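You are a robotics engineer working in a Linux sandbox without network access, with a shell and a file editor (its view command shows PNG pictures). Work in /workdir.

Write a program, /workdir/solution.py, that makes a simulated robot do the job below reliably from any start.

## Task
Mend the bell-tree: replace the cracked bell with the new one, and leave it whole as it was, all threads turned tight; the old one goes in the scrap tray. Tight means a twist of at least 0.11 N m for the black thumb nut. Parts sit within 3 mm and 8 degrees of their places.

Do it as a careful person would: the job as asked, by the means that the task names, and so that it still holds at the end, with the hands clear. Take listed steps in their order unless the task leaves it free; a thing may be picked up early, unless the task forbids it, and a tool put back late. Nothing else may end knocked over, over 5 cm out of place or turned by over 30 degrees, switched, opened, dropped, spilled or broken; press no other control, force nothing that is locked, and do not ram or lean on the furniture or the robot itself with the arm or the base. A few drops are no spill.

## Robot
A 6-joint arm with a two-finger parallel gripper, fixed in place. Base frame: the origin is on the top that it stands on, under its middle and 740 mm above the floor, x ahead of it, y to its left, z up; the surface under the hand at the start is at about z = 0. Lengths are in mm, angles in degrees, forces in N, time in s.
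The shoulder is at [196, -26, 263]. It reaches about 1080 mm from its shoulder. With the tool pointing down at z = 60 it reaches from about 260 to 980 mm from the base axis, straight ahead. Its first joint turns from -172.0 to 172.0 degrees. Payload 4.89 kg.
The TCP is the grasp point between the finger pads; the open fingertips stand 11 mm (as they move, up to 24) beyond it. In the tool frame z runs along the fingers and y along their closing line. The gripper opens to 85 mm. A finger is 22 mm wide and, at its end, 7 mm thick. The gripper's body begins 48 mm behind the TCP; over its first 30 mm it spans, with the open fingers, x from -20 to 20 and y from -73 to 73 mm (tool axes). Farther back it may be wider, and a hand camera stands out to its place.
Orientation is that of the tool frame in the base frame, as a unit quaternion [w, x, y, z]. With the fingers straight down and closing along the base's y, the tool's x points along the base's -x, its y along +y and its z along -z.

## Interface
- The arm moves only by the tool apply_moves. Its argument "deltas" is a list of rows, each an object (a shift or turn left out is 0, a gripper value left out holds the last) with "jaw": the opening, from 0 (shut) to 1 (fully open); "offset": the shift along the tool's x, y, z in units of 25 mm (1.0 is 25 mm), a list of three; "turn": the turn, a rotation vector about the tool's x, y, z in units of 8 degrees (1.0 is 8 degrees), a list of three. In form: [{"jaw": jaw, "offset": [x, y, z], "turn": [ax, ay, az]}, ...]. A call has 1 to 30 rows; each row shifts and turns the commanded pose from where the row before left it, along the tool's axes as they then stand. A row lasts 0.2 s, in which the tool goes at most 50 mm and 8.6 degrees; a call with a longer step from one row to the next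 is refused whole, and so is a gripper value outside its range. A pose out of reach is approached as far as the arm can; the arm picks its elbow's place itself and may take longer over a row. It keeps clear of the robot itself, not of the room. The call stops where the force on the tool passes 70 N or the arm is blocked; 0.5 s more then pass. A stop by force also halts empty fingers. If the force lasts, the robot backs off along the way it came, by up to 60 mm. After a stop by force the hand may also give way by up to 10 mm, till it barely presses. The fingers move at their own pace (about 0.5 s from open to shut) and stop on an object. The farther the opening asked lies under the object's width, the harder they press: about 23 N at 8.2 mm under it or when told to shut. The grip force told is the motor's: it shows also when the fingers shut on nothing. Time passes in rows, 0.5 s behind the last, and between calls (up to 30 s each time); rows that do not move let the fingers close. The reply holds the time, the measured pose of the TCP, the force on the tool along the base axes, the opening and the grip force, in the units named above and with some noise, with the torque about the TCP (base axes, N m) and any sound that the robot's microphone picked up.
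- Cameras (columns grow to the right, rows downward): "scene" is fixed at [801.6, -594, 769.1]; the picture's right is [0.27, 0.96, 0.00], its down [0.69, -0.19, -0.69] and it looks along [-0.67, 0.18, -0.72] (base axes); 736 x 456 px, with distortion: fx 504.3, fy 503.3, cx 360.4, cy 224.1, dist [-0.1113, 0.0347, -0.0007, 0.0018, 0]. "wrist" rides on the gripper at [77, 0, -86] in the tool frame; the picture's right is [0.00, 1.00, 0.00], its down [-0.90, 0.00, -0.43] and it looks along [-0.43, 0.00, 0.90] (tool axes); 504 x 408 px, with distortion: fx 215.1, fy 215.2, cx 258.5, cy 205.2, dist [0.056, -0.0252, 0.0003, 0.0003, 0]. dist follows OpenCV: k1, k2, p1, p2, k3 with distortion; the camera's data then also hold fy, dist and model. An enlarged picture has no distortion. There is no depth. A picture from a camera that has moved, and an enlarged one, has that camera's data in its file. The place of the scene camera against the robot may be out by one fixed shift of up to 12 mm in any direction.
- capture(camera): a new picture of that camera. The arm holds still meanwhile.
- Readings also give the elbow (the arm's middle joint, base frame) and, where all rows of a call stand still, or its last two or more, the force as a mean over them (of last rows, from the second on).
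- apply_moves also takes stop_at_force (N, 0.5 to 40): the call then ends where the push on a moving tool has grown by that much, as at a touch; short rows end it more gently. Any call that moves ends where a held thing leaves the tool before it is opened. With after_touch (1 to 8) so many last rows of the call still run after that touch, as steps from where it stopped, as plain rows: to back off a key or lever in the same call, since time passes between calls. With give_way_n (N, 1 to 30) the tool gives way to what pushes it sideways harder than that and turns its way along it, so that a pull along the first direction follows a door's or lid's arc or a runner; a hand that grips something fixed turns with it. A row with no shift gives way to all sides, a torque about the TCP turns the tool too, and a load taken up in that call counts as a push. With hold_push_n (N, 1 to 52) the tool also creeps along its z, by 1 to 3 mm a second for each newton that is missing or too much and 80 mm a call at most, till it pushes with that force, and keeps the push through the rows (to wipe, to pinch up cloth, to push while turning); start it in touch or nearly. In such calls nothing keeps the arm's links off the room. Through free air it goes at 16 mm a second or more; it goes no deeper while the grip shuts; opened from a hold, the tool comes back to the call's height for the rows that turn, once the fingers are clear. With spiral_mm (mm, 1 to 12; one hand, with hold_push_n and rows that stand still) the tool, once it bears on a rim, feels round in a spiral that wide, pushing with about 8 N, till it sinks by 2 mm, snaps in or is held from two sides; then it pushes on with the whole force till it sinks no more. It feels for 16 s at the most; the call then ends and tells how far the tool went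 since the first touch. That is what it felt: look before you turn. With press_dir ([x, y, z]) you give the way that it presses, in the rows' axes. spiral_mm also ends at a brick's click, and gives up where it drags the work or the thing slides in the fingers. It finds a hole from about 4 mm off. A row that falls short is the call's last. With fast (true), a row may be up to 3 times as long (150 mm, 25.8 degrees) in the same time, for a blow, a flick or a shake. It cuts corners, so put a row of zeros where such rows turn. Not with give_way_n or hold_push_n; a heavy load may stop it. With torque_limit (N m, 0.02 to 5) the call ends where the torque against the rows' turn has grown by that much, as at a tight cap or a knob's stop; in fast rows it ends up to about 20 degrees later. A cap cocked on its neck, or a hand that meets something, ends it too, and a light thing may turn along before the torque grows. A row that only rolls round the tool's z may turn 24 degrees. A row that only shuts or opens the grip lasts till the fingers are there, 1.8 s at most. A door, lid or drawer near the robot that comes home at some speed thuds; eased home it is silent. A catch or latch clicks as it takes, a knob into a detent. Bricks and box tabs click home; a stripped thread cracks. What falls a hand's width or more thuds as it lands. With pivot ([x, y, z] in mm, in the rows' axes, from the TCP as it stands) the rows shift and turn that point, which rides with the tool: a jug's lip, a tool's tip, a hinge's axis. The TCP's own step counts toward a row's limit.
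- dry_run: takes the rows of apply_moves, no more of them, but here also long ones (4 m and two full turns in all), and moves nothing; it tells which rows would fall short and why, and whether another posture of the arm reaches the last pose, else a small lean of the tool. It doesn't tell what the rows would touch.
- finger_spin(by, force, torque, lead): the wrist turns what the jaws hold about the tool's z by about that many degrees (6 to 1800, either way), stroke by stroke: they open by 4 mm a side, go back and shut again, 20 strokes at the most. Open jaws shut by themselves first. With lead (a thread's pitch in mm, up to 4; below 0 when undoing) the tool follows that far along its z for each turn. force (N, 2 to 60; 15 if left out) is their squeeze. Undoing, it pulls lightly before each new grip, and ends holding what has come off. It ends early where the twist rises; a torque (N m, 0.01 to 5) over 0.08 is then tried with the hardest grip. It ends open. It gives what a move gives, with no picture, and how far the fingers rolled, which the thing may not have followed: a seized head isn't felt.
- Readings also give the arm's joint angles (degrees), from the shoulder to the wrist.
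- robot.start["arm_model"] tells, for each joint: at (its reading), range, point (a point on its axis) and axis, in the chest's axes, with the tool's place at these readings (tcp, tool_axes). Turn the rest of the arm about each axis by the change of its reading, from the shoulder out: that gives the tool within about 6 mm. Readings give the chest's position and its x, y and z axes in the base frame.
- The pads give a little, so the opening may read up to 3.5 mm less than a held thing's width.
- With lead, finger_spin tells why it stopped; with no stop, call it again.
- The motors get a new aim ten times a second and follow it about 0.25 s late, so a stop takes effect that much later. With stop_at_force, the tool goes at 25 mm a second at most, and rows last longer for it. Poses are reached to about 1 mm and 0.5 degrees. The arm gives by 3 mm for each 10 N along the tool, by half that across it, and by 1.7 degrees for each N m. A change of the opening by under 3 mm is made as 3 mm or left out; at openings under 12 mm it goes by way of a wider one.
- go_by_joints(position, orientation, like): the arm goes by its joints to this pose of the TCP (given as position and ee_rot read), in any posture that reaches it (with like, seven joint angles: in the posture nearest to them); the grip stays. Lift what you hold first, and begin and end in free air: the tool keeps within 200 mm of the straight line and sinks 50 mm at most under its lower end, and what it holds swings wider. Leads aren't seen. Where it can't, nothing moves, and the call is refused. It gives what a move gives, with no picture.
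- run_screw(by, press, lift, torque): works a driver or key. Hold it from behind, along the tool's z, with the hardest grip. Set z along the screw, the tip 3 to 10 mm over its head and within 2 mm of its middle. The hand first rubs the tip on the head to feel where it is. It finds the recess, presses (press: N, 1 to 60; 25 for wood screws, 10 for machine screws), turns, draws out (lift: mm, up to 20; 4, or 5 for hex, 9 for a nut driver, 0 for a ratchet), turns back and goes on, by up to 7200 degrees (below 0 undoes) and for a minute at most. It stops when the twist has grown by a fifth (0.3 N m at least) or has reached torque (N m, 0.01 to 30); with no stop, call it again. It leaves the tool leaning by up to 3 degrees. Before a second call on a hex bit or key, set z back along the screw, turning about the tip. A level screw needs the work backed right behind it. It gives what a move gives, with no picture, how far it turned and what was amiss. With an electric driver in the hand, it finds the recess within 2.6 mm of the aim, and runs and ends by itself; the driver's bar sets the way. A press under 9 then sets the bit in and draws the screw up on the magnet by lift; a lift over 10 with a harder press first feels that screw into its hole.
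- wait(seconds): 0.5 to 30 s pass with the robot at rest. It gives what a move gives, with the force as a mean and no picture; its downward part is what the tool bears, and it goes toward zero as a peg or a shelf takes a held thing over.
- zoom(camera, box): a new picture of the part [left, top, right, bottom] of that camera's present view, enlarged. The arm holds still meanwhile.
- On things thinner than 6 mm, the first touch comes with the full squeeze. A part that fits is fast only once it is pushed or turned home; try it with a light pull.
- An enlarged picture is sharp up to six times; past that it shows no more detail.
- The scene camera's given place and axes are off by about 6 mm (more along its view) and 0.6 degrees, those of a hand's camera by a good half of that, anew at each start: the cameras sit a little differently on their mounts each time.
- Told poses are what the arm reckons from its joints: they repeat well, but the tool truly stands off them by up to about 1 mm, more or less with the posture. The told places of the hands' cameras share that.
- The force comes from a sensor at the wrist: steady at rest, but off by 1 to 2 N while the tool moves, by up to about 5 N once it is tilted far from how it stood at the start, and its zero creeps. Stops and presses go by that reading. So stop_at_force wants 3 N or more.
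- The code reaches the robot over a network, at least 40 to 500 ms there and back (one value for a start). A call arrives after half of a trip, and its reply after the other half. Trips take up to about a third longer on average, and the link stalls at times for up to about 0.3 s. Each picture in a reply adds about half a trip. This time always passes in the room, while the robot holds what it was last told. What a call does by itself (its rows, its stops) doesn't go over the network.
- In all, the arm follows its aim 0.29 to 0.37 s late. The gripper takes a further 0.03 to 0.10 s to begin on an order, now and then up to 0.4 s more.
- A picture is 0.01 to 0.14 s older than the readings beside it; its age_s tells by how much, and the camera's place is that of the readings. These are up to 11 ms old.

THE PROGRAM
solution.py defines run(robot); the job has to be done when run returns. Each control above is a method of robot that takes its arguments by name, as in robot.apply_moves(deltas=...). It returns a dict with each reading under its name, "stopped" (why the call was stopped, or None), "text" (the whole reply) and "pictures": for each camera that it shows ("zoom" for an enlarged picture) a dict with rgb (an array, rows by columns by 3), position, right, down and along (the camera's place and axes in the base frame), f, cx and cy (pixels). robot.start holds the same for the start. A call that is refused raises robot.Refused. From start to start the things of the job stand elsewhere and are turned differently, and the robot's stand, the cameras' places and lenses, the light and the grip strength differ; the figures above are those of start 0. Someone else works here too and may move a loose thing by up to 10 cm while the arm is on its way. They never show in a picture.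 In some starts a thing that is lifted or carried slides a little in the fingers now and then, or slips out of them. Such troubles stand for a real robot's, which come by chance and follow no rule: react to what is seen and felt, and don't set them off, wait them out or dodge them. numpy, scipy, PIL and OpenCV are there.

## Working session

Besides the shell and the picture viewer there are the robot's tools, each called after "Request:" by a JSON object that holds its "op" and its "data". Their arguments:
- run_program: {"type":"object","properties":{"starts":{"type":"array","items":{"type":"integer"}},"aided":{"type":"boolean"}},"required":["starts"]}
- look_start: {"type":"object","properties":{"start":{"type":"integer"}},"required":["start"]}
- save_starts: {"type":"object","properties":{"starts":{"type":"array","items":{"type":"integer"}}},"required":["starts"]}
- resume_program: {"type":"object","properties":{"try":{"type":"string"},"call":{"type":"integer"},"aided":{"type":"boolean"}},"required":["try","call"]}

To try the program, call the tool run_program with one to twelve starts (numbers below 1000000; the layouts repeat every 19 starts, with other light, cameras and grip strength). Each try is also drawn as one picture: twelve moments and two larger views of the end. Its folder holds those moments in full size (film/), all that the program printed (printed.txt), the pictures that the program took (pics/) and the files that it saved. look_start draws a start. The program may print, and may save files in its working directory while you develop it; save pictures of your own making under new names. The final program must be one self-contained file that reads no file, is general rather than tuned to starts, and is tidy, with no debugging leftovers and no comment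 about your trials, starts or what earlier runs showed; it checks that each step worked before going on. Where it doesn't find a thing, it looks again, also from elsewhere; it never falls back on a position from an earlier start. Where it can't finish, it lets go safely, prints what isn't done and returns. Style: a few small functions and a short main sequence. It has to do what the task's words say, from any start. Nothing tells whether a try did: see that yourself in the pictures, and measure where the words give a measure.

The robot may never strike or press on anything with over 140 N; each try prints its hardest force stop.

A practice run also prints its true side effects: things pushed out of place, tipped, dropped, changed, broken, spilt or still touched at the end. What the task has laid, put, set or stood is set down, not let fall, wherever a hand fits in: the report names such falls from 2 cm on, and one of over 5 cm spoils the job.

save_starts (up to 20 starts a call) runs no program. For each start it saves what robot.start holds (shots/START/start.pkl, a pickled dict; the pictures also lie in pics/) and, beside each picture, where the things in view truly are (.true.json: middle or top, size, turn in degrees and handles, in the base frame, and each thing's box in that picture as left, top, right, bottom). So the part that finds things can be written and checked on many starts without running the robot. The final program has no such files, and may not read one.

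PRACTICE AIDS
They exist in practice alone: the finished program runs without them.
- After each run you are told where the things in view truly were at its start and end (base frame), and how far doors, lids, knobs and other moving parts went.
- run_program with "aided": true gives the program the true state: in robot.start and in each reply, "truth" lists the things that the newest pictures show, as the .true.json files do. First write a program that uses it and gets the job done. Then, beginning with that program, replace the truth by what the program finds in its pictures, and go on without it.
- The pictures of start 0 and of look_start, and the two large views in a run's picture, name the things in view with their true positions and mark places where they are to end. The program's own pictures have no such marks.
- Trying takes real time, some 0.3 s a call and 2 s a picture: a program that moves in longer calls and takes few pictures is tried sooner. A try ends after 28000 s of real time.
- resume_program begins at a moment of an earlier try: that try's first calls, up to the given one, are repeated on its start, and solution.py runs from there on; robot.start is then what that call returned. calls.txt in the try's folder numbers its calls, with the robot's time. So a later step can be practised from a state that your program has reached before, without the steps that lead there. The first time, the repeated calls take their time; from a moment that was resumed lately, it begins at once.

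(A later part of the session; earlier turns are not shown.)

```bash
cd /workdir && wc dev/main.py && sed -n 1,420p dev/main.py
```

```text
  981  5698 46630 dev/main.py
"""Mends the bell-tree: strips it down to the cracked bell, scraps that, and builds it up with the new one.

Lengths are in mm and angles in degrees, in the base frame. A pose of the hand is [x, y, z, heading, lean, roll].
Parts are held with a leaning hand: the rod then passes the palm, and the wrist camera looks down their bore.
"""
from contextlib import suppress
from dataclasses import dataclass
from functools import cached_property

import cv2
import numpy as np
from scipy import ndimage
from scipy.optimize import least_squares
from scipy.spatial import cKDTree
from scipy.spatial.transform import Rotation

UP = np.array([0.0, 0.0, 1.0])
FINGERS_DOWN = Rotation.from_euler("x", 180, degrees=True)
SHOULDER, UPPER_ARM, FOREARM = np.array([60.0, 0.0, 263.0]), 425.0, 392.0
CAMERA = np.array([77.0, 0.0, -86.0])
HAND_BALLS = np.array([[0, 40, -55, 30], [0, -40, -55, 30], [0, 0, -105, 42], [80, 0, -102, 22],
                       [-30, 0, -105, 30], [0, 0, -170, 44], [0, 0, -242, 68]])
TURNS = np.arange(-135, 151, 15)
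NUT_HOLD = 20.5 * UP, -UP
FINGER_ROW, PAD, OPEN, ATTEMPTS = 225, 11.0, 85.0, 14
LEAN, TRAVEL_Z, LOOK_Z, SURVEY_Z, HOVER = -39.0, 240.0, 380.0, 540.0, 40.0
ROD_TOP, NUT_SEAT, TOP_SEAT, TIER, PITCH, TIGHT = 195.0, 189.5, 171.0, 23.9, 1.0, 0.17
TRAY_SIDE, TRAY_RIM, TRAY_FLOOR = 130.0, 25.0, 4.0
BELL_WIDTHS = (44.8, 49.9, 54.6, 60.4)


class Mishap(Exception):
    """A step did not work out."""


# ---------------------------------------------------------------- geometry

def length(vectors):
    return np.linalg.norm(vectors, axis=-1)


def unit(vectors):
    return np.asarray(vectors, float) / length(vectors)[..., None]


def across(axis):
    """Two unit vectors at right angles to an axis and to each other."""
    first = unit(np.cross(axis, UP if abs(axis[2]) < 0.7 else [0.0, 1.0, 0.0]))
    return np.array([first, np.cross(axis, first)])


def spokes(count, axis=UP):
    turn = np.linspace(0, 2 * np.pi, count, endpoint=False)
    return np.c_[np.cos(turn), np.sin(turn)] @ across(axis)


def lattice(middle, reach, step):
    """A square of points on the table."""
    ticks = np.arange(-reach, reach + 1, step)
    return np.stack(np.meshgrid(middle[0] + ticks, middle[1] + ticks, [0.0]), -1).reshape(-1, 3)


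def angle_between(first, second):
    return np.degrees(np.arccos(np.clip(first @ second, -1, 1)))


def attitude(pose):
    return Rotation.from_euler("ZYX", pose[3:], degrees=True) * FINGERS_DOWN


def to_base(pose, point):
    return pose[:3] + attitude(pose).apply(point)


def to_tool(pose, point):
    return attitude(pose).inv().apply(point - pose[:3])


def shifted(pose, shift):
    return pose + np.r_[shift, 0, 0, 0]


def raised(pose, height):
    return shifted(pose, max(height - pose[2], 0) * UP)


def easy_heading(point):
    """The heading that leaves the last joint in the middle of its range."""
    x, y = point[:2] - SHOULDER[:2]
    return np.degrees(np.arctan2(y, x) - np.arcsin(min(134 / np.hypot(x, y), 1))) + 180


def make_pose(position, rotation):
    heading, lean, roll = (rotation * FINGERS_DOWN).as_euler("ZYX", degrees=True)
    easy = easy_heading(position)
    return np.r_[position, easy + (heading - easy + 180) % 360 - 180, lean, roll]


def poses_for(hold, middle, axis=UP, turns=TURNS):
    """Poses, one for each heading, that bring a point and an axis of the tool frame to a middle and an axis."""
    point, (x, y, z) = hold
    tilt = Rotation.from_rotvec(np.cross(UP, axis) / np.sinc(angle_between(UP, axis) / 180))
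    lean, roll = np.degrees([-np.arcsin(x), np.arctan2(-y, -z)])
    rotations = [tilt * attitude(np.r_[middle, easy_heading(middle) + turn, lean, roll]) for turn in turns]
    return [make_pose(middle - rotation.apply(point), rotation) for rotation in rotations]


def upward(lean):
    """The way up in the frame of a hand that leans so."""
    return np.array([-np.sin(np.radians(lean)), 0.0, -np.cos(np.radians(lean))])


def pad_middle(opening):
    """The middle of the square that ends the finger pads, in the tool frame."""
    return np.array([0, 0, np.sqrt(57.15 ** 2 - (max(opening, 33) / 2 - 4.9) ** 2) - 32 - PAD])


def pad_depth(lean):
    """How far the pads' lowest corner lies under their middle."""
    return PAD * abs(upward(lean)).sum()


def arm_balls(pose):
    """Middles and radii of balls that cover the hand, the wrist joints and the forearm."""
    middles = to_base(pose, HAND_BALLS[:, :3])
    swing = np.radians(easy_heading(middles[-1]))
    hinge = np.array([np.sin(swing), -np.cos(swing), 0.0])
    joint = middles[-1] + 100 * unit(np.cross(hinge, attitude(pose).apply(UP)))
    wrist = joint - 127 * hinge
    span, back = length(SHOULDER - wrist), unit(SHOULDER - wrist)
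    bend = np.arccos(np.clip((span ** 2 + FOREARM ** 2 - UPPER_ARM ** 2) / (2 * span * FOREARM), -1, 1))
    forearm = wrist + np.outer(np.arange(0, 261, 65), np.cos(bend) * back + np.sin(bend) * np.cross(hinge, back))
    return np.vstack([middles, joint, forearm]), np.r_[HAND_BALLS[:, 3], 72, 80, 66, 62, 62, 62]


# ---------------------------------------------------------------- pictures

class View:
    """A picture of the wrist camera, with the camera's place corrected by the mount's shift and turn."""

    def __init__(self, picture, mount):
        self.picture, self.rgb = picture, picture["rgb"]
        self.focal = np.array([picture["f"], picture.get("fy", picture["f"])])
        self.centre = np.array([picture["cx"], picture["cy"]])
        self.dist = picture.get("dist", np.zeros(5))
        self.remount(mount)

    def remount(self, mount):
        told = np.array([self.picture[key] for key in ("right", "down", "along")]).T
        self.eye = self.picture["position"] + told @ mount[:3]
        self.axes = told @ Rotation.from_rotvec(mount[3:], degrees=True).as_matrix()

    def bulge(self, flat):
        square = np.minimum((flat ** 2).sum(-1, keepdims=True), 2.5)
        return 1 + self.dist[0] * square + self.dist[1] * square ** 2

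    def project(self, points):
        local = (points - self.eye) @ self.axes
        flat = local[..., :2] / np.maximum(local[..., 2:], 1.0)
        return flat * self.bulge(flat) * self.focal + self.centre

    def rays(self, pixels):
        flat = (pixels - self.centre) / self.focal
        return unit(np.c_[flat / self.bulge(flat / self.bulge(flat)), np.ones(len(flat))] @ self.axes.T)

    def scale(self, point):
        """Pixels per mm at a point."""
        return self.focal[0] / max((point - self.eye) @ self.axes[:, 2], 1.0)

    def sample(self, image, points):
        columns, rows = np.moveaxis(self.project(points), -1, 0)
        return ndimage.map_coordinates(image.astype(np.float32), [rows, columns], order=0)

    @cached_property
    def tints(self):
        """Brightness, redness and blueness, as logarithms."""
        red, green, blue = np.log(cv2.GaussianBlur(self.rgb.astype(np.float32), (0, 0), 1.2) + 8).transpose(2, 0, 1)
        return np.array([green, red - green, blue - green])

    @cached_property
    def colours(self):
        light, red, blue = self.tints
        return {"gold": (blue < -0.4) & (red > 0.05) & (red < 0.55), "red": (red > 0.55) & (blue > -0.35),
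                "dark": (light < np.median(light[:FINGER_ROW]) - 0.35) & (abs(red) < 0.3) & (blue > -0.3),
                "green": red < -0.2}

    def share(self, colour, places, pattern):
        """For each place, the share of a pattern of points around it that has a colour."""
        return self.sample(self.colours[colour], places[:, None] + pattern).mean(1)

    @cached_property
    def edges(self):
        """Pixels on sharp edges, the angles of their normals, and how faint they are beside their neighbours."""
        lab = cv2.cvtColor((self.rgb / 255).astype(np.float32) ** 0.8, cv2.COLOR_RGB2Lab)
        lab = cv2.GaussianBlur(lab * np.float32([1, 1.7, 1.7]), (0, 0), 1.2)
        gx, gy = cv2.Sobel(lab, -1, 1, 0), cv2.Sobel(lab, -1, 0, 1)
        cos2, sin2 = (gx * gx - gy * gy).sum(2), 2 * (gx * gy).sum(2)
        strength, angle = np.hypot(cos2, sin2) ** 0.5, np.arctan2(sin2, cos2) / 2
        gain = 20 * strength / max(np.percentile(strength, 35), 2.0)
        ridge = cv2.Canny(np.int16(gain * np.cos(angle)), np.int16(gain * np.sin(angle)), 50, 80, L2gradient=True)
        sharp = strength > 1.6 * cv2.morphologyEx(strength, cv2.MORPH_OPEN, np.ones((9, 9)))
        rows, columns = np.nonzero((ridge > 0) & sharp)
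        faint = 1 - strength / cv2.dilate(strength + 1e-3, np.ones((15, 15)))
        return np.c_[columns, rows], angle[rows, columns], faint[rows, columns]

    def blank(self, point, radius):
        """Forgets the edges around a point."""
        keep = length(self.edges[0] - self.project(point)) > radius * self.scale(point)
        self.edges = tuple(values[keep] for values in self.edges)


class Shape:
    """A round part: its profile as (radius, height) pairs, the radii of the rims on its ends, and its bore's depth."""

    def __init__(self, profile, top=(), bottom=(), depth=0.0):
        self.profile, self.top, self.bottom, self.depth = np.array(profile, float), top, bottom, depth
        self.radius, self.height = self.profile.max(0)

    def extent(self, rise):
        """How far the part reaches below its middle, for an axis with this upward share."""
        return (self.profile @ [np.sqrt(max(1 - rise ** 2, 0)), -rise]).max() + rise * self.height / 2

    def outline(self, view, middle, axis):
        radii, levels = (self.profile - [0, self.height / 2]).T[..., None, None]
        skin = (radii * spokes(120, axis) + levels * axis).reshape(-1, 3)
        pixels = view.project(middle + skin)
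        hull = cv2.convexHull(pixels.astype(np.float32), returnPoints=False)[:, 0]
        hull = np.r_[hull, hull[0]]
        arc = np.r_[0, length(np.diff(pixels[hull], axis=0)).cumsum()]
        even = np.linspace(0, arc[-1], 72, endpoint=False)
        return np.array([np.interp(even, arc, column) for column in skin[hull].T]).T, np.ones(72, bool)

    def rims(self, view, middle, axis):
        """Yields the rims on the end that faces the camera, and what shows of the bore's far rim."""
        facing = unit(view.eye - middle) @ axis
        radii, out = (self.top, axis) if facing > 0 else (self.bottom, -axis)
        ring, end = spokes(36, axis), self.height / 2 * out
        for radius in radii if abs(facing) > 0.2 else ():
            yield end + radius * ring, np.ones(36, bool)
        if self.depth and facing > 0.8:
            rim = end - self.depth * out + radii[0] * ring
            sight = view.eye - middle - rim
            yield rim, length(rim + sight * self.depth / (sight @ out)[:, None] - end) < radii[0] - 0.3

    def contour(self, view, middle, axis):
        """The points of the outline and the bore that a view shows, from the middle, and their normals' angles."""
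        points, angles = [], []
        for loop, shown in (self.outline(view, middle, axis), *self.rims(view, middle, axis)):
            pixels = view.project(middle + loop)
            along = np.roll(pixels, -1, 0) - np.roll(pixels, 1, 0)
            points.append(loop[shown])
            angles.append(np.arctan2(-along[:, 0], along[:, 1])[shown])
        return np.concatenate(points), np.concatenate(angles)


def bell_shape(width):
    radius, arc = 0.511 * width, np.linspace(0, np.pi / 2, 9)
    shoulder = np.c_[radius - 11 + 11 * np.cos(arc), 9.4 + 12.6 * np.sin(arc)]
    return Shape([(radius, 0), *shoulder], [3.5], [radius - 2.5, radius], 2)


NUT = Shape([(7.3, 0), (14.1, 6.5), (14.1, 14), (13.1, 15)], [3.3], [3.3], 15)
SPACER = Shape([(8, 0), (8, 22)], [3.5, 8], [3.5, 8], 22)
FOOT = Shape([(55, 0), (55, 11)])
ROD_END = Shape([(3, 0), (3, 7), (2.07, 8)], [2.07])


def vote(view, shape, middle, axis, reach):
    """The share of the contour that edges support, at the best place within reach across the view, and that pose."""
    scale = view.scale(middle)
    cell = max(1.2 * scale, 2)
    offsets, angles = shape.contour(view, middle, axis)
    pixels, edge_angles, _ = view.edges
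    point, edge = np.nonzero(np.cos(2 * (angles[:, None] - edge_angles)) > 0.9)
    shifts = (pixels[edge] - view.project(middle + offsets)[point]) / cell
    size = int(reach * scale / cell) + 2
    near = length(shifts) < size - 1
    bins = np.floor(shifts[near]).astype(int) + size
    votes = np.zeros((len(offsets), 2 * size + 1, 2 * size + 1), bool)
    for right, down in np.ndindex(2, 2):
        votes[point[near], bins[:, 0] + right, bins[:, 1] + down] = True
    share = votes.mean(0)
    shift = np.array(np.unravel_index(share.argmax(), share.shape)) - size
    return share.max(), middle + view.axes[:, :2] @ shift * cell / scale, axis


def match(view, shape, middle, axis, reach):
    """Pairs contour points with edges: the points, their pixels and normals, and the share that found a partner."""
    def key(pixels, angles, faint):
        return np.c_[pixels / max(reach * view.scale(middle), 2), 1.5 * np.cos(2 * angles), 1.5 * np.sin(2 * angles), 0.7 * faint]

    offsets, angles = shape.contour(view, middle, axis)
    gap, index = cKDTree(key(*view.edges)).query(key(view.project(middle + offsets), angles, 0 * angles))
    found = gap < 1
    return offsets[found], view.edges[0][index[found]], np.c_[np.cos(angles), np.sin(angles)][found], found.mean()


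def fit(view, shape, guess, guess_axis, slack=(10, 10, 10), tilt_slack=10.0, reaches=(3, 2, 1.2, 0.8, 0.5)):
    """Fits a shape to the edges near a guess. Gives the share of its contour that fits, its middle and its axis."""
    middle, axis = guess, guess_axis
    for reach in reaches:
        offsets, pixels, normals, _ = match(view, shape, middle, axis, reach)

        def misfit(step):
            turn = Rotation.from_rotvec(step[3:] @ across(axis), degrees=True)
            gaps = ((view.project(middle + step[:3] + offsets @ turn.as_matrix().T) - pixels) * normals).sum(1)
            gaps /= view.scale(middle)
            return np.r_[gaps / np.hypot(1, 4 * gaps / reach) ** 0.5 / 0.7, (middle + step[:3] - guess) / slack,
                         np.degrees(turn.apply(axis) - guess_axis) / tilt_slack]

        step = least_squares(misfit, np.zeros(5), max_nfev=6).x
        middle, axis = middle + step[:3], Rotation.from_rotvec(step[3:] @ across(axis), degrees=True).apply(axis)
    return match(view, shape, middle, axis, 0.5)[3], middle, axis


def best(results):
    return max(results, key=lambda result: result[0])


def tilts(axis, most):
    """An axis, and others evenly spread around it up to some angle."""
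    return [axis] + [np.cos(tilt) * axis + np.sin(tilt) * spoke for tilt in np.radians(np.arange(20, most + 1, 20))
                     for spoke in spokes(int(17 * np.sin(tilt)) + 1, axis)]


def recognise(view, shape, middle, axes):
    """The best fit of a shape near a place, begun from the first of some axes and from the likeliest others."""
    first, *others = [vote(view, shape, middle, axis, 15) for axis in axes]
    others.sort(key=lambda guess: -guess[0])
    return best(fit(view, shape, *guess[1:]) for guess in [first, *others[:1 + len(others) // 16]])


def spot_tree(view):
    """How much the likeliest place looks like a cone of brass on a dark foot, and that place."""
    places, ring = lattice(view.eye, 600, 6), spokes(12)
    cone = np.concatenate([radius * ring + height * UP for radius, height in ((32, 52), (30, 75), (27, 99))])
    score = view.share("gold", places, cone) * view.share("dark", places, 48 * ring + 11 * UP)
    score *= 1 - view.share("dark", places, 68 * ring) - view.share("gold", places, 68 * ring)
    return score.max(), places[score.argmax()]


def spot_tray(views, near):
    """The share of the tray that shows red at its likeliest place, and that place."""
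    places = lattice(near, 500, 5)
    red = np.any([view.sample(view.colours["red"], places + TRAY_RIM * UP) for view in views], axis=0)
    densest = places[ndimage.uniform_filter(red.reshape(201, 201).astype(float), 22).argmax()]
    patch = places[red & (length(places - densest) < TRAY_SIDE)]
    return len(patch) * 25 / TRAY_SIDE ** 2, patch.mean(0) if len(patch) else near


def bare_table(view, tree):
    """The pixels of the smooth surface that the tree stands on."""
    slope = np.linalg.norm(np.gradient(view.tints * np.reshape([1, 3, 3], (3, 1, 1)), axis=(1, 2)), axis=(0, 1))
    smooth = slope < 0.012 + 2 * np.median(slope[:FINGER_ROW])
    around = tree + np.concatenate([radius * spokes(40) for radius in (90, 130, 170)])
    around = around[view.sample(smooth & ~view.colours["dark"], around) > 0]
    if len(around) < 20:
        return np.zeros_like(smooth)
    light, red, blue = [tint - np.median(view.sample(tint, around)) for tint in view.tints]
    alike = smooth & (abs(light + 0.2) < 0.65) & (abs(red + 0.03) < 0.1) & (abs(blue - 0.04) < 0.16)
    labels = ndimage.label(ndimage.binary_opening(alike, iterations=2))[0]
    table = labels == 1 + np.bincount(view.sample(labels, around).astype(int), minlength=2)[1:].argmax()
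    return ndimage.binary_closing(table, iterations=2)


def spot_bell(views, tables, tree):
    """The likeliest place of a loose bell: a disc of brass with bare table or felt around it."""
    places, scores = lattice(tree, 500, 5) + 20 * UP, []
    for view, table in zip(views, tables):
        ground = view.sample(table | view.colours["green"], places[:, None] + 46 * spokes(16)).mean(1)
        scores.append(view.share("gold", places, 22 * spokes(12)) ** 2 * ground)
    return places[(np.sum(scores, axis=0) * (length(places - tree) > 80)).argmax()]


def tall_points(first, second):
    """Points of things that stand high above the table, from two pictures taken side by side."""
    greys = [cv2.cvtColor(view.rgb[:FINGER_ROW], cv2.COLOR_RGB2GRAY) for view in (first, second)]
    corners = cv2.goodFeaturesToTrack(greys[0], 600, 0.01, 4)
    moved = cv2.calcOpticalFlowPyrLK(*greys, corners, None, winSize=(13, 13))[0]
    back = cv2.calcOpticalFlowPyrLK(*greys[::-1], moved, None, winSize=(13, 13))[0]
    rays, other_rays, base = first.rays(corners[:, 0]), second.rays(moved[:, 0]), second.eye - first.eye
    normals = np.cross(rays, other_rays)
    points = first.eye + rays * ((np.cross(base, other_rays) * normals).sum(1) / (length(normals) ** 2 + 1e-12))[:, None]
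    sound = (length(back - corners)[:, 0] < 0.5) & (abs(normals @ unit(base)) < 0.003)
    points = points[sound & (points[:, 2] > 60) & (points[:, 2] < 350)]
    return points[(length(points[:, None] - points) < 45).sum(1) > 3]


def calibrate(sightings, tree):
    """The tree's place and the camera's mount that best explain where its nut and foot were seen."""
    def misfit(values):
        gaps = [values[2:] / [0.7, 3, 3, 3, 0.3, 0.3, 0.3]]
        for view, local, level, radius in sightings:
            view.remount(values[3:])
            gap, sight = (values[:3] + level * UP - view.eye) @ view.axes - local, unit(local)
            gaps.append(np.r_[across(sight) @ gap / 0.2, sight @ gap * radius / (0.15 * length(local))])
        return np.concatenate(gaps)

    return np.split(least_squares(misfit, np.r_[tree, np.zeros(6)], loss="soft_l1").x, [3])


# ---------------------------------------------------------------- the parts and the arm

@dataclass(eq=False)
class Part:
    """A part of the tree, the height of its middle on the rod, and where it is now."""
    name: str
    shape: Shape
    seat: float
    middle: np.ndarray
    axis: np.ndarray

    def lies_at(self, middle, axis):
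        """Notes where the loose part was seen. Nearly level is level; of an upright spacer little but the top shows."""
        self.middle, self.axis = middle, axis
        for level, doubt in ((UP, 35 if self.shape is SPACER else 4), (-UP, 4), (unit(axis * [1, 1, 0] + 1e-9), 8)):
            if angle_between(axis, level) < doubt:
                self.middle, self.axis = middle + self.shape.height / 2 * (axis - level), level

    def grips(self):
```

```bash
cd /workdir && sed -n 420,1010p dev/main.py
```

```text
    def grips(self):
        """Poses that grip the part, with a penalty each."""
        if angle_between(self.axis, UP) > 32:
            return self.righting_grips(self.axis) + (self.righting_grips(-self.axis) if self.shape is SPACER else [])
        pad, foot = pad_middle(2 * self.shape.radius), self.middle - self.shape.height / 2 * self.axis
        return [(pose, 15 * abs(lean - LEAN) + 4 * abs(pose[5])) for lean in (LEAN, -50, -25, -10)
                for pose in poses_for((pad, upward(lean)), foot + pad_depth(lean) * self.axis, self.axis)]

    def righting_grips(self, axis):
        """Grips of a fallen part: the more the hand leans toward its top, the farther it can right it."""
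        pad, centre = pad_middle(2 * self.shape.radius), self.middle + (pad_depth(45) - self.shape.height / 2) * axis
        centre[2] = max(centre[2], self.middle[2] - self.shape.extent(axis[2]) + pad_depth(45) + 0.5)
        toward = np.degrees(np.arctan2(axis[1], axis[0])) - easy_heading(centre)
        turns = TURNS if axis[2] < -0.96 else toward + np.arange(0, 360, 90)
        return [(pose, 20 * max(angle_between(attitude(pose).apply(upward(-10)), axis), 40))
                for lean in (-50, -25, 0, 20, 40, 50) for pose in poses_for((pad, upward(lean)), centre, UP, turns)]

    def grip_at(self, pose):
        """The width that fingers in a pose will shut on, and the part's middle and axis in their frame after that."""
        point, axis = to_tool(pose, self.middle) * [1, 0, 1], attitude(pose).inv().apply(self.axis)
        if abs(axis[1]) > 0.7:
            return self.shape.height, (point, axis)
        return 2 * self.shape.radius, (point, unit(axis * [1, 0, 1]) * (-np.sign(axis[2]) if self.shape is SPACER else 1))


class Arm:
    """Moves the hand, takes its pictures and knows what it holds."""

    def __init__(self, robot):
        self.robot, self.mount = robot, np.zeros(6)
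        self.held = self.hold = self.held_width = None
        self.note(robot.start)
        self.first_pose, self.first_view = self.pose, View(robot.start["pictures"]["wrist"], self.mount)

    def note(self, reply, aim=None):
        """Takes in a reply, and tells whether the hand got to its aim."""
        self.pose = make_pose(np.array(reply["position"]), Rotation.from_quat(np.roll(reply["ee_rot"], -1)))
        self.width = reply["gripper_width"]
        hindered = reply["stopped"] or "leant on" in reply["text"]
        arrived = aim is not None and not hindered and abs((self.pose - aim + 180) % 360 - 180).max() < 4
        self.aim = aim if arrived else self.pose
        if self.held:
            part = self.held
            part.middle, part.axis = to_base(self.pose, self.hold[0]), attitude(self.pose).apply(self.hold[1])
            if self.width < self.held_width - 6 or "left the tool" in reply["text"]:
                self.held = None
                raise Mishap(f"the {part.name} slipped out of the fingers")
        return arrived

    def rows(self, poses, step, turn):
        path = [self.aim]
        for pose in poses:
            change = pose - path[-1]
            count = np.ceil(max(length(change[:3]) / step, abs(change[3:]).sum() / turn))
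            path += list(np.linspace(path[-1], pose, int(count) + 1)[1:])
        return [{"offset": (to_tool(old, new[:3]) / 25).tolist(),
                 "turn": ((attitude(old).inv() * attitude(new)).as_rotvec(degrees=True) / 8).tolist()}
                for old, new in zip(path, path[1:])] or [{}]

    def can_reach(self, poses):
        return "would fall short" not in self.robot.dry_run(deltas=self.rows(poses, 200, 40))["text"]

    def move(self, *poses, step=35.0, **guards):
        """Goes through the poses, and tells whether it got to the last one."""
        rows = self.rows(poses, step, 8)
        for first in range(0, len(rows), 30):
            reply = self.robot.apply_moves(deltas=rows[first:first + 30], **guards)
            if reply["stopped"]:
                break
        return self.note(reply, poses[-1])

    def touches(self, pose, step, force=4):
        """Feels its way to a pose, and tells whether it met something."""
        return not self.move(pose, step=step, stop_at_force=force)

    def settle(self, pose, tolerance):
        """Takes out most of what the motors leave between the hand and a pose close by."""
        for _ in range(3):
            miss = (pose - self.pose)[:3]
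            if length(miss) > tolerance:
                self.move(shifted(self.aim, miss * (0.6 if length(miss) < 1.5 else 1.0)))

    def jaws(self, opening):
        self.note(self.robot.apply_moves(deltas=[{"jaw": min(opening / OPEN, 1)}, {}]), self.aim)

    def grip(self, part):
        self.jaws(0)
        width, hold = part.grip_at(self.pose)
        if abs(self.width - width) > 2.8:
            raise Mishap(f"the fingers did not get the {part.name}")
        self.held, self.hold, self.held_width = part, hold, self.width

    def release(self):
        self.held = None
        self.jaws(self.width + 16)
        self.move(shifted(self.aim, HOVER * UP), step=10)
        self.jaws(OPEN)

    def spin(self, way, torque):
        """Spins the nut along its thread until the wrist stops by itself, and tells why it did."""
        for _ in range(6):
            reply = self.robot.finger_spin(by=720 * way, lead=PITCH * way, force=15, torque=torque)
            self.note(reply)
            if reply["stopped"]:
                break
        return reply["stopped"] or "it turns without end"

    def capture(self):
        return View(self.robot.capture(camera="wrist")["pictures"]["wrist"], self.mount)

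    def zoom(self, point, span):
        """An enlarged picture that shows so many mm around a point."""
        twin, size = to_base(self.first_pose, to_tool(self.pose, point)), np.array(self.first_view.rgb.shape[1::-1])
        half = np.clip(span * self.first_view.scale(twin) / size[1], 1 / 6, 0.98) * size / 2
        centre = np.clip(self.first_view.project(twin), half + 1, size - half - 1)
        box = np.r_[centre - half, centre + half].round().astype(int).tolist()
        return View(self.robot.zoom(camera="wrist", box=box)["pictures"]["zoom"], self.mount)


# ---------------------------------------------------------------- the work place

class Bench:
    """Knows what stands where, and finds the hand a clear way there."""

    def __init__(self, arm):
        self.arm, self.parts, self.tall = arm, [], np.empty((0, 3))
        self.tree, self.tray, self.spots = arm.pose[:3] * [1, 1, 0], None, None
        self.goal, self.failed_goals = arm.pose, []

    def on_rod(self, part):
        return length((part.middle - self.tree)[:2]) < 4 and abs(part.middle[2] - part.seat) < 10

    def tree_is_at(self, place):
        shift = (place - self.tree) * [1, 1, 0]
        for part in filter(self.on_rod, self.parts):
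            part.middle = part.middle + shift
        self.tree = self.tree + shift

    def clearance(self, middles, radii):
        """The least gap between some balls and the tree or other tall things, whose tops may have gone unseen."""
        gaps = [length(middles - self.tree - height * UP) - 45 + height / 7 for height in range(40, 191, 30)]
        gaps.append((length(middles[:, None] - self.tall) - self.tall[:, 2] / 4).min(1, initial=1e3))
        return (np.min(gaps, axis=0) - radii).min()

    def snags(self, pose, opening):
        """Whether the hand or a fingertip would come down on a low thing beside its aim."""
        if not self.parts or pose[2] > 80:
            return False
        things = np.array([[*self.tree[:2], FOOT.height, FOOT.radius], [*self.tray[:2], TRAY_RIM, 0.7 * TRAY_SIDE]]
                          + [[*part.middle + part.shape.extent(-part.axis[2]) * UP, part.shape.radius] for part in self.parts])
        things = things[length(things[:, :2] - to_base(pose, pad_middle(opening))[:2]) > things[:, 3]]
        middles, radii = arm_balls(pose)
        tips = to_base(pose, pad_middle(opening) + np.outer([-0.5, 0.5], [0, opening, 0]))
        apart = np.vstack([middles, tips])[:, None] - things[:, :3]
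        gaps = np.hypot((length(apart[..., :2]) - things[:, 3]).clip(0), apart[..., 2].clip(0))
        return (gaps.min(1) < np.r_[radii, PAD, PAD]).any()

    def cost(self, pose):
        """How awkward a pose is: close to tall things, cramped, stretched, far off, or like one that failed."""
        middles, radii = arm_balls(pose)
        gap = self.clearance(middles, radii)
        if gap < 3 or any(middles[:, 2] < radii + 16 * (radii > 60)):
            return np.inf
        stretch = max(abs(length(middles[len(HAND_BALLS) - 1] - SHOULDER) - 560) - 140, 0)
        turn = max(abs(pose[3] - easy_heading(pose)) - 75, 0) + abs(pose[3:] - self.arm.aim[3:]).sum() / 2
        alike = [length((pose - goal)[:3]) < 40 and (pose[3] - goal[3] + 25) % 180 < 50 for goal in self.failed_goals]
        return 5 * max(45 - gap, 0) + stretch + turn + 400 * sum(alike)

    def route(self, goal):
        """The way to a pose: straight if it is near, else up, across and down, over the tree if need be."""
        start = self.arm.aim
        if length((goal - start)[:2]) < 25 and abs(goal - start)[3:].max() < 22:
            return [goal]
        for height in (100, TRAVEL_Z, TRAVEL_Z + 40, TRAVEL_Z + 80):
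            ends = raised(start, height), raised(goal, height)
            passing = np.linspace(*ends, 14)
            beside_tree = length((passing[:, :3] - self.tree)[:, :2]).min() > 120
            if (beside_tree or height >= TRAVEL_Z) and min(self.clearance(*arm_balls(pose)) for pose in passing) > 12:
                break
        return [*ends, goal]

    def reach(self, choices, shift=0 * UP):
        """Goes to the handiest of some poses with penalties, but for a shift. Gives that pose."""
        costs = np.array([self.cost(pose) + penalty for pose, penalty in choices])
        for index in np.argsort(costs)[:min(np.isfinite(costs).sum(), 50)]:
            self.goal = choices[index][0]
            route = self.route(shifted(self.goal, shift))
            if self.arm.can_reach(route + [self.goal]):
                if not self.arm.move(*route):
                    raise Mishap("the arm was stopped on its way")
                return self.goal
        raise Mishap("the hand has no clear way there")

    def look_down(self, place, height, turn=0):
        """Brings the camera straight over a place."""
        self.reach(list(zip(poses_for((CAMERA, upward(-25)), np.r_[place[:2], height]), 5 * abs(TURNS - turn))))

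    def look_aslant(self, place):
        """Brings the camera to where it sees a place aslant, past the tree and past the fingers."""
        sight = (LOOK_Z - place[2]) / np.cos(np.radians(22)) * -upward(-3)
        poses = poses_for((CAMERA + sight, upward(-25)), place)
        gaps = [length((to_base(pose, CAMERA + 0.75 * sight) - self.tree)[:2]) for pose in poses]
        self.reach([(pose, 4 * max(90 - gap, 0)) for pose, gap in zip(poses, gaps)])


# ---------------------------------------------------------------- finding things

def scan(bench):
    """Adds the tall things in sight to the obstacles, and gives a picture."""
    arm, first = bench.arm, bench.arm.capture()
    if arm.move(shifted(arm.aim, attitude(arm.aim).apply([0, 35, 0]))):
        points = tall_points(first, arm.capture())
        bench.tall = np.vstack([bench.tall, points[length((points - bench.tree)[:, :2]) > 65]])
    return first


def find_tree(bench):
    """Looks for the tree from high up, swinging farther round the robot until it shows."""
    for bearing in np.arctan2(bench.tree[1], bench.tree[0]) + np.radians([0, -35, 35, -70, 70, -105, 105]):
        with suppress(Mishap):
            bench.look_down(600 * np.array([np.cos(bearing), np.sin(bearing)]), SURVEY_Z)
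            score, place = spot_tree(bench.arm.capture())
            if score > 0.2:
                bench.look_down(place, SURVEY_Z)
                share, middle, _ = vote(bench.arm.zoom(place, 200), FOOT, place + FOOT.height / 2 * UP, UP, 30)
                if share > 0.6:
                    return bench.tree_is_at(middle)
    raise Mishap("the bell-tree is not to be seen")


def sight_tree(bench, height, turn):
    """Yields where the tree's nut and foot show from straight above."""
    bench.look_down(bench.tree, height, turn)
    view = bench.arm.zoom(bench.tree, 150)
    for shape, level in ((NUT, NUT_SEAT), (FOOT, FOOT.height / 2)):
        share, middle, _ = fit(view, shape, *vote(view, shape, bench.tree + level * UP, UP, 15)[1:], 30, 0.01)
        if share > 0.55:
            yield view, (middle - view.eye) @ view.axes, level, shape.radius


def survey(bench):
    """Finds the tree and the obstacles, and calibrates the camera. Gives pictures of all that is around."""
    find_tree(bench)
    views, sightings = [], []
    for turn in (0, -90, 90):
        sightings += sight_tree(bench, SURVEY_Z, turn)
        views.append(scan(bench))
    neighbours = bench.tall[length((bench.tall - SHOULDER)[:, :2]) > 350]
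    for turn in (90, -90) if len(neighbours) else ():
        with suppress(Mishap):
            bench.look_down(np.median(neighbours, axis=0), SURVEY_Z, turn)
            scan(bench)
    for turn in (-90, 90, 0):
        sightings += sight_tree(bench, LOOK_Z, turn)
    if len(sightings) < 10:
        raise Mishap("the bell-tree was not seen clearly")
    bench.tree, bench.arm.mount = calibrate(sightings, bench.tree)
    return [View(view.picture, bench.arm.mount) for view in views]


def chart(bench, views):
    """Notes the tree's parts, the tray and the free spots on the table. Gives the rough place of the spare bell."""
    kinds = [("nut", NUT, NUT_SEAT)]
    for tier, width in enumerate(BELL_WIDTHS):
        seat = TOP_SEAT - TIER * tier
        kinds += [(f"bell {tier + 1}", bell_shape(width), seat), (f"spacer {tier + 1}", SPACER, seat - 2)]
    bench.parts = [Part(name, shape, seat, bench.tree + seat * UP, UP) for name, shape, seat in kinds]
    tables, places = [bare_table(view, bench.tree) for view in views], lattice(bench.tree, 400, 10)
    bare = np.any([view.sample(table, places) for view, table in zip(views, tables)], axis=0)
    bench.spots = places[ndimage.distance_transform_edt(bare.reshape(81, 81), 10).ravel() >= 50]
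    bench.tray = spot_tray(views, bench.tree)[1]
    return spot_bell(views, tables, bench.tree)


def check_tree(bench):
    """Measures anew where the rod stands, from above it."""
    view, foot = bench.arm.zoom(bench.tree + 100 * UP, 130), bench.tree + FOOT.height / 2 * UP
    share, foot, _ = fit(view, FOOT, *vote(view, FOOT, foot, UP, 15)[1:], 10, 0.01)
    if share < 0.4:
        find_tree(bench)
        raise Mishap("the bell-tree has moved")
    end = np.r_[foot[:2], bench.tree[2] + ROD_TOP - ROD_END.height / 2]
    share, rod, _ = fit(bench.arm.zoom(end, 40), ROD_END, end, UP, (2, 2, 0.01), 0.01, (1.2, 0.8, 0.5, 0.3))
    bench.tree_is_at(rod if share > 0.4 else foot)


def look_around(bench, near):
    """Yields places on the table, first one and then a ring around it, each with the camera trained on it."""
    for place in np.r_[near[:2], 18] + np.vstack([0 * UP, 200 * spokes(6)]):
        with suppress(Mishap):
            bench.look_aslant(place)
            yield place


def find_tray(bench):
    for place in look_around(bench, bench.tray):
        share, tray = spot_tray([bench.arm.capture()], place)
        if share > 0.4:
            bench.look_aslant(tray)
            bench.tray = spot_tray([bench.arm.capture()], tray)[1]
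            return
    raise Mishap("the scrap tray is not to be seen")


def likely_places(bench, part):
    """Yields places where a lost part may be: on the tree if it was last there, then wherever its outline shows."""
    if length((part.middle - bench.tree)[:2]) < 50:
        yield from (bench.tree + level * UP for level in (part.seat, ROD_TOP - 8))
    for near in look_around(bench, part.middle):
        view = bench.arm.zoom(near, 340)
        for other in bench.parts:
            if other is not part:
                view.blank(other.middle, other.shape.radius + 5)
        for _ in range(3):
            share, place, _ = best(vote(view, part.shape, near, axis, 190) for axis in tilts(UP, 180))
            if share < 0.5:
                break
            yield place
            view.blank(place, part.shape.radius + 5)


def identify(bench, part, place):
    """Takes a close look at a place, and notes the part's pose if it is there, and not just one like it."""
    view = bench.arm.zoom(place, 2 * part.shape.radius + 50)
    share, middle, axis = recognise(view, part.shape, place, tilts(UP, 100 if part.shape is SPACER else 180))
    twins = [other for other in bench.parts if other is not part and abs(other.shape.radius - part.shape.radius) < 4
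             and length(np.cross(other.middle - view.eye, unit(middle - view.eye))) < 5]
    if share < 0.65 or abs(middle[2] - place[2]) > 22 or twins:
        return False
    part.lies_at(middle, axis)
    return True


def search(bench, part):
    for place in likely_places(bench, part):
        with suppress(Mishap):
            bench.look_aslant(place)
            if identify(bench, part, place):
                return
    raise Mishap(f"the {part.name} is not to be seen")


def find_spare(bench, place):
    """Finds the new bell. No two bells of the tree are alike, so its size tells which one it stands in for."""
    bench.look_aslant(place)
    view = bench.arm.zoom(place, 120)
    share, middle, axis, old = best((*vote(view, bell.shape, place, axis, 20), bell)
                                    for bell in bench.parts[1::2] for axis in tilts(UP, 20))
    new = Part("new bell", old.shape, old.seat, middle, axis)
    if not identify(bench, new, middle):
        raise Mishap("the new bell is not to be seen")
    old.name = "cracked bell"
    bench.parts.append(new)
    return old, new


def measure(bench, part):
    """Measures the pose of a loose part from close by."""
    view = bench.arm.zoom(part.middle, 2 * part.shape.radius + 25)
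    share, middle, axis = recognise(view, part.shape, part.middle, tilts(part.axis, 20))
    if share < 0.45:
        raise Mishap(f"the {part.name} is not where it should be")
    part.lies_at(middle, axis)


def check_hold(bench, part):
    """Measures how the held part sits in the fingers."""
    arm, view = bench.arm, bench.arm.zoom(part.middle, 2 * part.shape.radius + 25)
    view.blank(bench.tree + ROD_TOP * UP, ROD_END.radius + 0.4)
    share, middle, axis = fit(view, part.shape, *vote(view, part.shape, part.middle, part.axis, 15)[1:], 10, 1.5)
    if share > 0.45:
        arm.hold = to_tool(arm.pose, middle), attitude(arm.pose).inv().apply(axis)
    if share <= 0.45 or angle_between(arm.hold[1], upward(LEAN)) > 17:
        raise Mishap(f"the {part.name} needs another grip")


def in_tray(bench, part):
    return bench.arm.capture().share("red", part.middle[None], 38 * spokes(24))[0] > 0.4


# ---------------------------------------------------------------- steps

def lift(arm, height):
    """Lifts the held part, but lets it go rather than take anything along."""
    part = arm.held
    if arm.touches(shifted(arm.aim, height * UP), 5, force=8):
        arm.release()
        raise Mishap(f"the {part.name} caught on something")


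def pick(bench, part):
    """Grips a part, on the rod or loose, and lifts it clear."""
    arm, threaded = bench.arm, bench.on_rod(part)
    if threaded:
        part.middle, part.axis = bench.tree + part.seat * UP, UP
    for _ in range(4):
        middle, axis = part.middle, part.axis
        choices = [(pose, penalty + 2000 * bench.snags(pose, part.grip_at(pose)[0] + 10)) for pose, penalty in part.grips()]
        pose = bench.reach(choices, HOVER * (axis if axis[2] > 0.85 else UP))
        if threaded:
            check_tree(bench)
        else:
            measure(bench, part)
        if length(part.middle - middle) < 8 and angle_between(part.axis, axis) < 3:
            break
    pose = shifted(pose, part.middle - middle)
    arm.jaws(part.grip_at(pose)[0] + 13)
    if arm.touches(pose, 5):
        arm.move(shifted(arm.aim, 2 * UP))
    else:
        arm.settle(pose, 0.8)
    arm.grip(part)
    lift(arm, ROD_TOP - 6 - part.seat + part.shape.depth if threaded else 15)


def set_down(bench, part, places):
    """Sets the held part down by touch, as upright as the hand can, at the handiest of some places."""
    arm, (point, axis) = bench.arm, bench.arm.hold
    ways = [axis] if axis[2] < -0.6 and abs(axis[1]) < 0.3 else [upward(lean) for lean in (-72, -58, 0, 45)]
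    choices = [(pose, length(place - bench.tree) + 60 * angle_between(way, axis) + 2000 * bench.snags(pose, OPEN))
               for way in ways for place in places
               for pose in poses_for((point, way), place + part.shape.extent(way @ axis) * UP, turns=TURNS[1::2])]
    pose = bench.reach(choices, 36 * UP)
    if arm.touches(shifted(pose, 5 * UP), 4):
        landed = arm.pose[2] < pose[2] + 10
    else:
        landed = arm.touches(shifted(pose, -8 * UP), 1.5)
    if not landed:
        raise Mishap(f"the {part.name} did not meet the surface where it should")
    arm.release()
    measure(bench, part)


def park(bench, part):
    """Sets the held part on the bare table near the tree, well apart from other things."""
    others = [other.middle for other in bench.parts if other is not part]
    apart = length((bench.spots[:, None] - others)[..., :2]).min(1)
    spots = bench.spots[(apart > 80) & (length(bench.spots[:, None] - [bench.tree, bench.tray]).min(1) > 125)]
    set_down(bench, part, spots[np.argsort(length(spots - bench.tree))[:240:10]])
    if in_tray(bench, part):
        raise Mishap("the tray has moved")


def scrap(bench, part):
    """Sets the held part down in the middle of the tray."""
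    check_hold(bench, part)
    set_down(bench, part, [bench.tray + TRAY_FLOOR * UP])
    if not in_tray(bench, part):
        raise Mishap("the tray has moved")


def thread(bench, part):
    """Lowers the held part over the rod until it sits; the nut, until it sits on the thread."""
    arm, entry, clear = bench.arm, ROD_TOP - part.shape.height / 2 + part.shape.depth, ROD_TOP + 24
    check_hold(bench, part)
    bench.reach([(pose, 0) for pose in poses_for(arm.hold, bench.tree + part.seat * UP)], (clear - part.seat) * UP)
    for nudge in np.vstack([np.zeros((3, 3)), 0.7 * spokes(3)]):
        check_hold(bench, part)
        aim = bench.tree + nudge + (entry + 4) * UP
        if not arm.touches(min(poses_for(arm.hold, aim), key=lambda pose: abs(pose[3] - arm.pose[3])), 5):
            arm.settle(shifted(arm.pose, (aim - part.middle) * [1, 1, 0]), 0.6)
            if not any(arm.touches(shifted(arm.aim, (bench.tree[2] + level - part.middle[2]) * UP), step)
                       for level, step in ((entry - 4, 1), (min(part.seat + 5, entry - 4), 5), (part.seat - 5, 1.5))):
                break
        if part.middle[2] - bench.tree[2] < (entry - 4 if part.shape is NUT else part.seat + 3):
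            arm.release()
            return check_tree(bench)
        lift(arm, entry + 12 - part.middle[2])
    raise Mishap(f"the {part.name} did not go onto the rod")


def straddle(bench, nut):
    """Brings the open fingers straight down around the nut."""
    arm = bench.arm
    bench.look_down(bench.tree, LOOK_Z - 20)
    check_tree(bench)
    nut.middle, nut.axis = np.r_[bench.tree[:2], nut.middle[2]], UP
    pose = bench.reach([(poses_for(NUT_HOLD, nut.middle, turns=[0])[0], 0)], 25 * UP)
    arm.jaws(2 * NUT.radius + 15)
    if arm.touches(pose, 4):
        raise Mishap("the fingers met something beside the nut")
    arm.settle(pose, 0.5)


def unscrew(bench, nut):
    """Spins the nut off the rod, and lifts it clear."""
    arm = bench.arm
    straddle(bench, nut)
    outcome = arm.spin(-1, 0.4)
    if "come off" not in outcome:
        raise Mishap(f"the nut did not come off: {outcome}")
    nut.middle = to_base(arm.pose, NUT_HOLD[0])
    arm.grip(nut)
    lift(arm, 15)


def fasten(bench, nut):
    """Sets the held nut on the rod and spins it down until it is tight on the top bell."""
    thread(bench, nut)
    straddle(bench, nut)
    outcome, seat = bench.arm.spin(1, TIGHT), bench.tree + nut.seat * UP
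    bench.arm.release()
    bench.look_aslant(seat)
    if "torque asked for" not in outcome or not identify(bench, nut, seat) or length(nut.middle - seat) > 3:
        raise Mishap(f"the nut is not tight in its place: {outcome}")


def clear_hand(bench):
    """Parks what the hand holds, and takes it up and away."""
    arm = bench.arm
    if arm.held:
        lift(arm, 20)
        park(bench, arm.held)
    else:
        arm.release()
    arm.move(raised(arm.aim, TRAVEL_Z), step=20)


def bring(bench, part, deliver):
    """Fetches a part and delivers it. After a mishap it looks at everything anew and begins again."""
    bench.failed_goals = []
    for attempt in range(ATTEMPTS):
        try:
            if attempt:
                clear_hand(bench)
                bench.look_down(bench.tree, LOOK_Z)
                check_tree(bench)
                find_tray(bench)
                search(bench, part)
            (unscrew if part.shape is NUT and bench.on_rod(part) else pick)(bench, part)
            return deliver(bench, part)
        except (Mishap, bench.arm.robot.Refused) as mishap:
            print(f"Trying again: {mishap}.")
            bench.failed_goals.append(bench.goal)
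    raise Mishap(f"the {part.name} could not be brought to its place")


def plan(bench):
    """Looks the work place over, and lists which part is to go where."""
    for _ in range(3):
        with suppress(Mishap):
            old, new = find_spare(bench, chart(bench, survey(bench)))
            find_tray(bench)
            nut, *above = bench.parts[:bench.parts.index(old)]
            return ([(part, park) for part in (nut, *above)] + [(old, scrap)]
                    + [(part, thread) for part in (new, *reversed(above))] + [(nut, fasten)])
    raise Mishap("the bell-tree, the new bell and the tray were not all found")


def run(robot):
    bench, moves = Bench(Arm(robot)), []
    try:
        moves = plan(bench)
        while moves:
            bring(bench, *moves[0])
            moves.pop(0)
    except (Mishap, robot.Refused) as mishap:
        print(f"The bell-tree is not mended: {mishap}.")
        for part, deliver in moves:
            print(f"Not done: {deliver.__name__} the {part.name}.")
        with suppress(Mishap, robot.Refused):
            clear_hand(bench)
```

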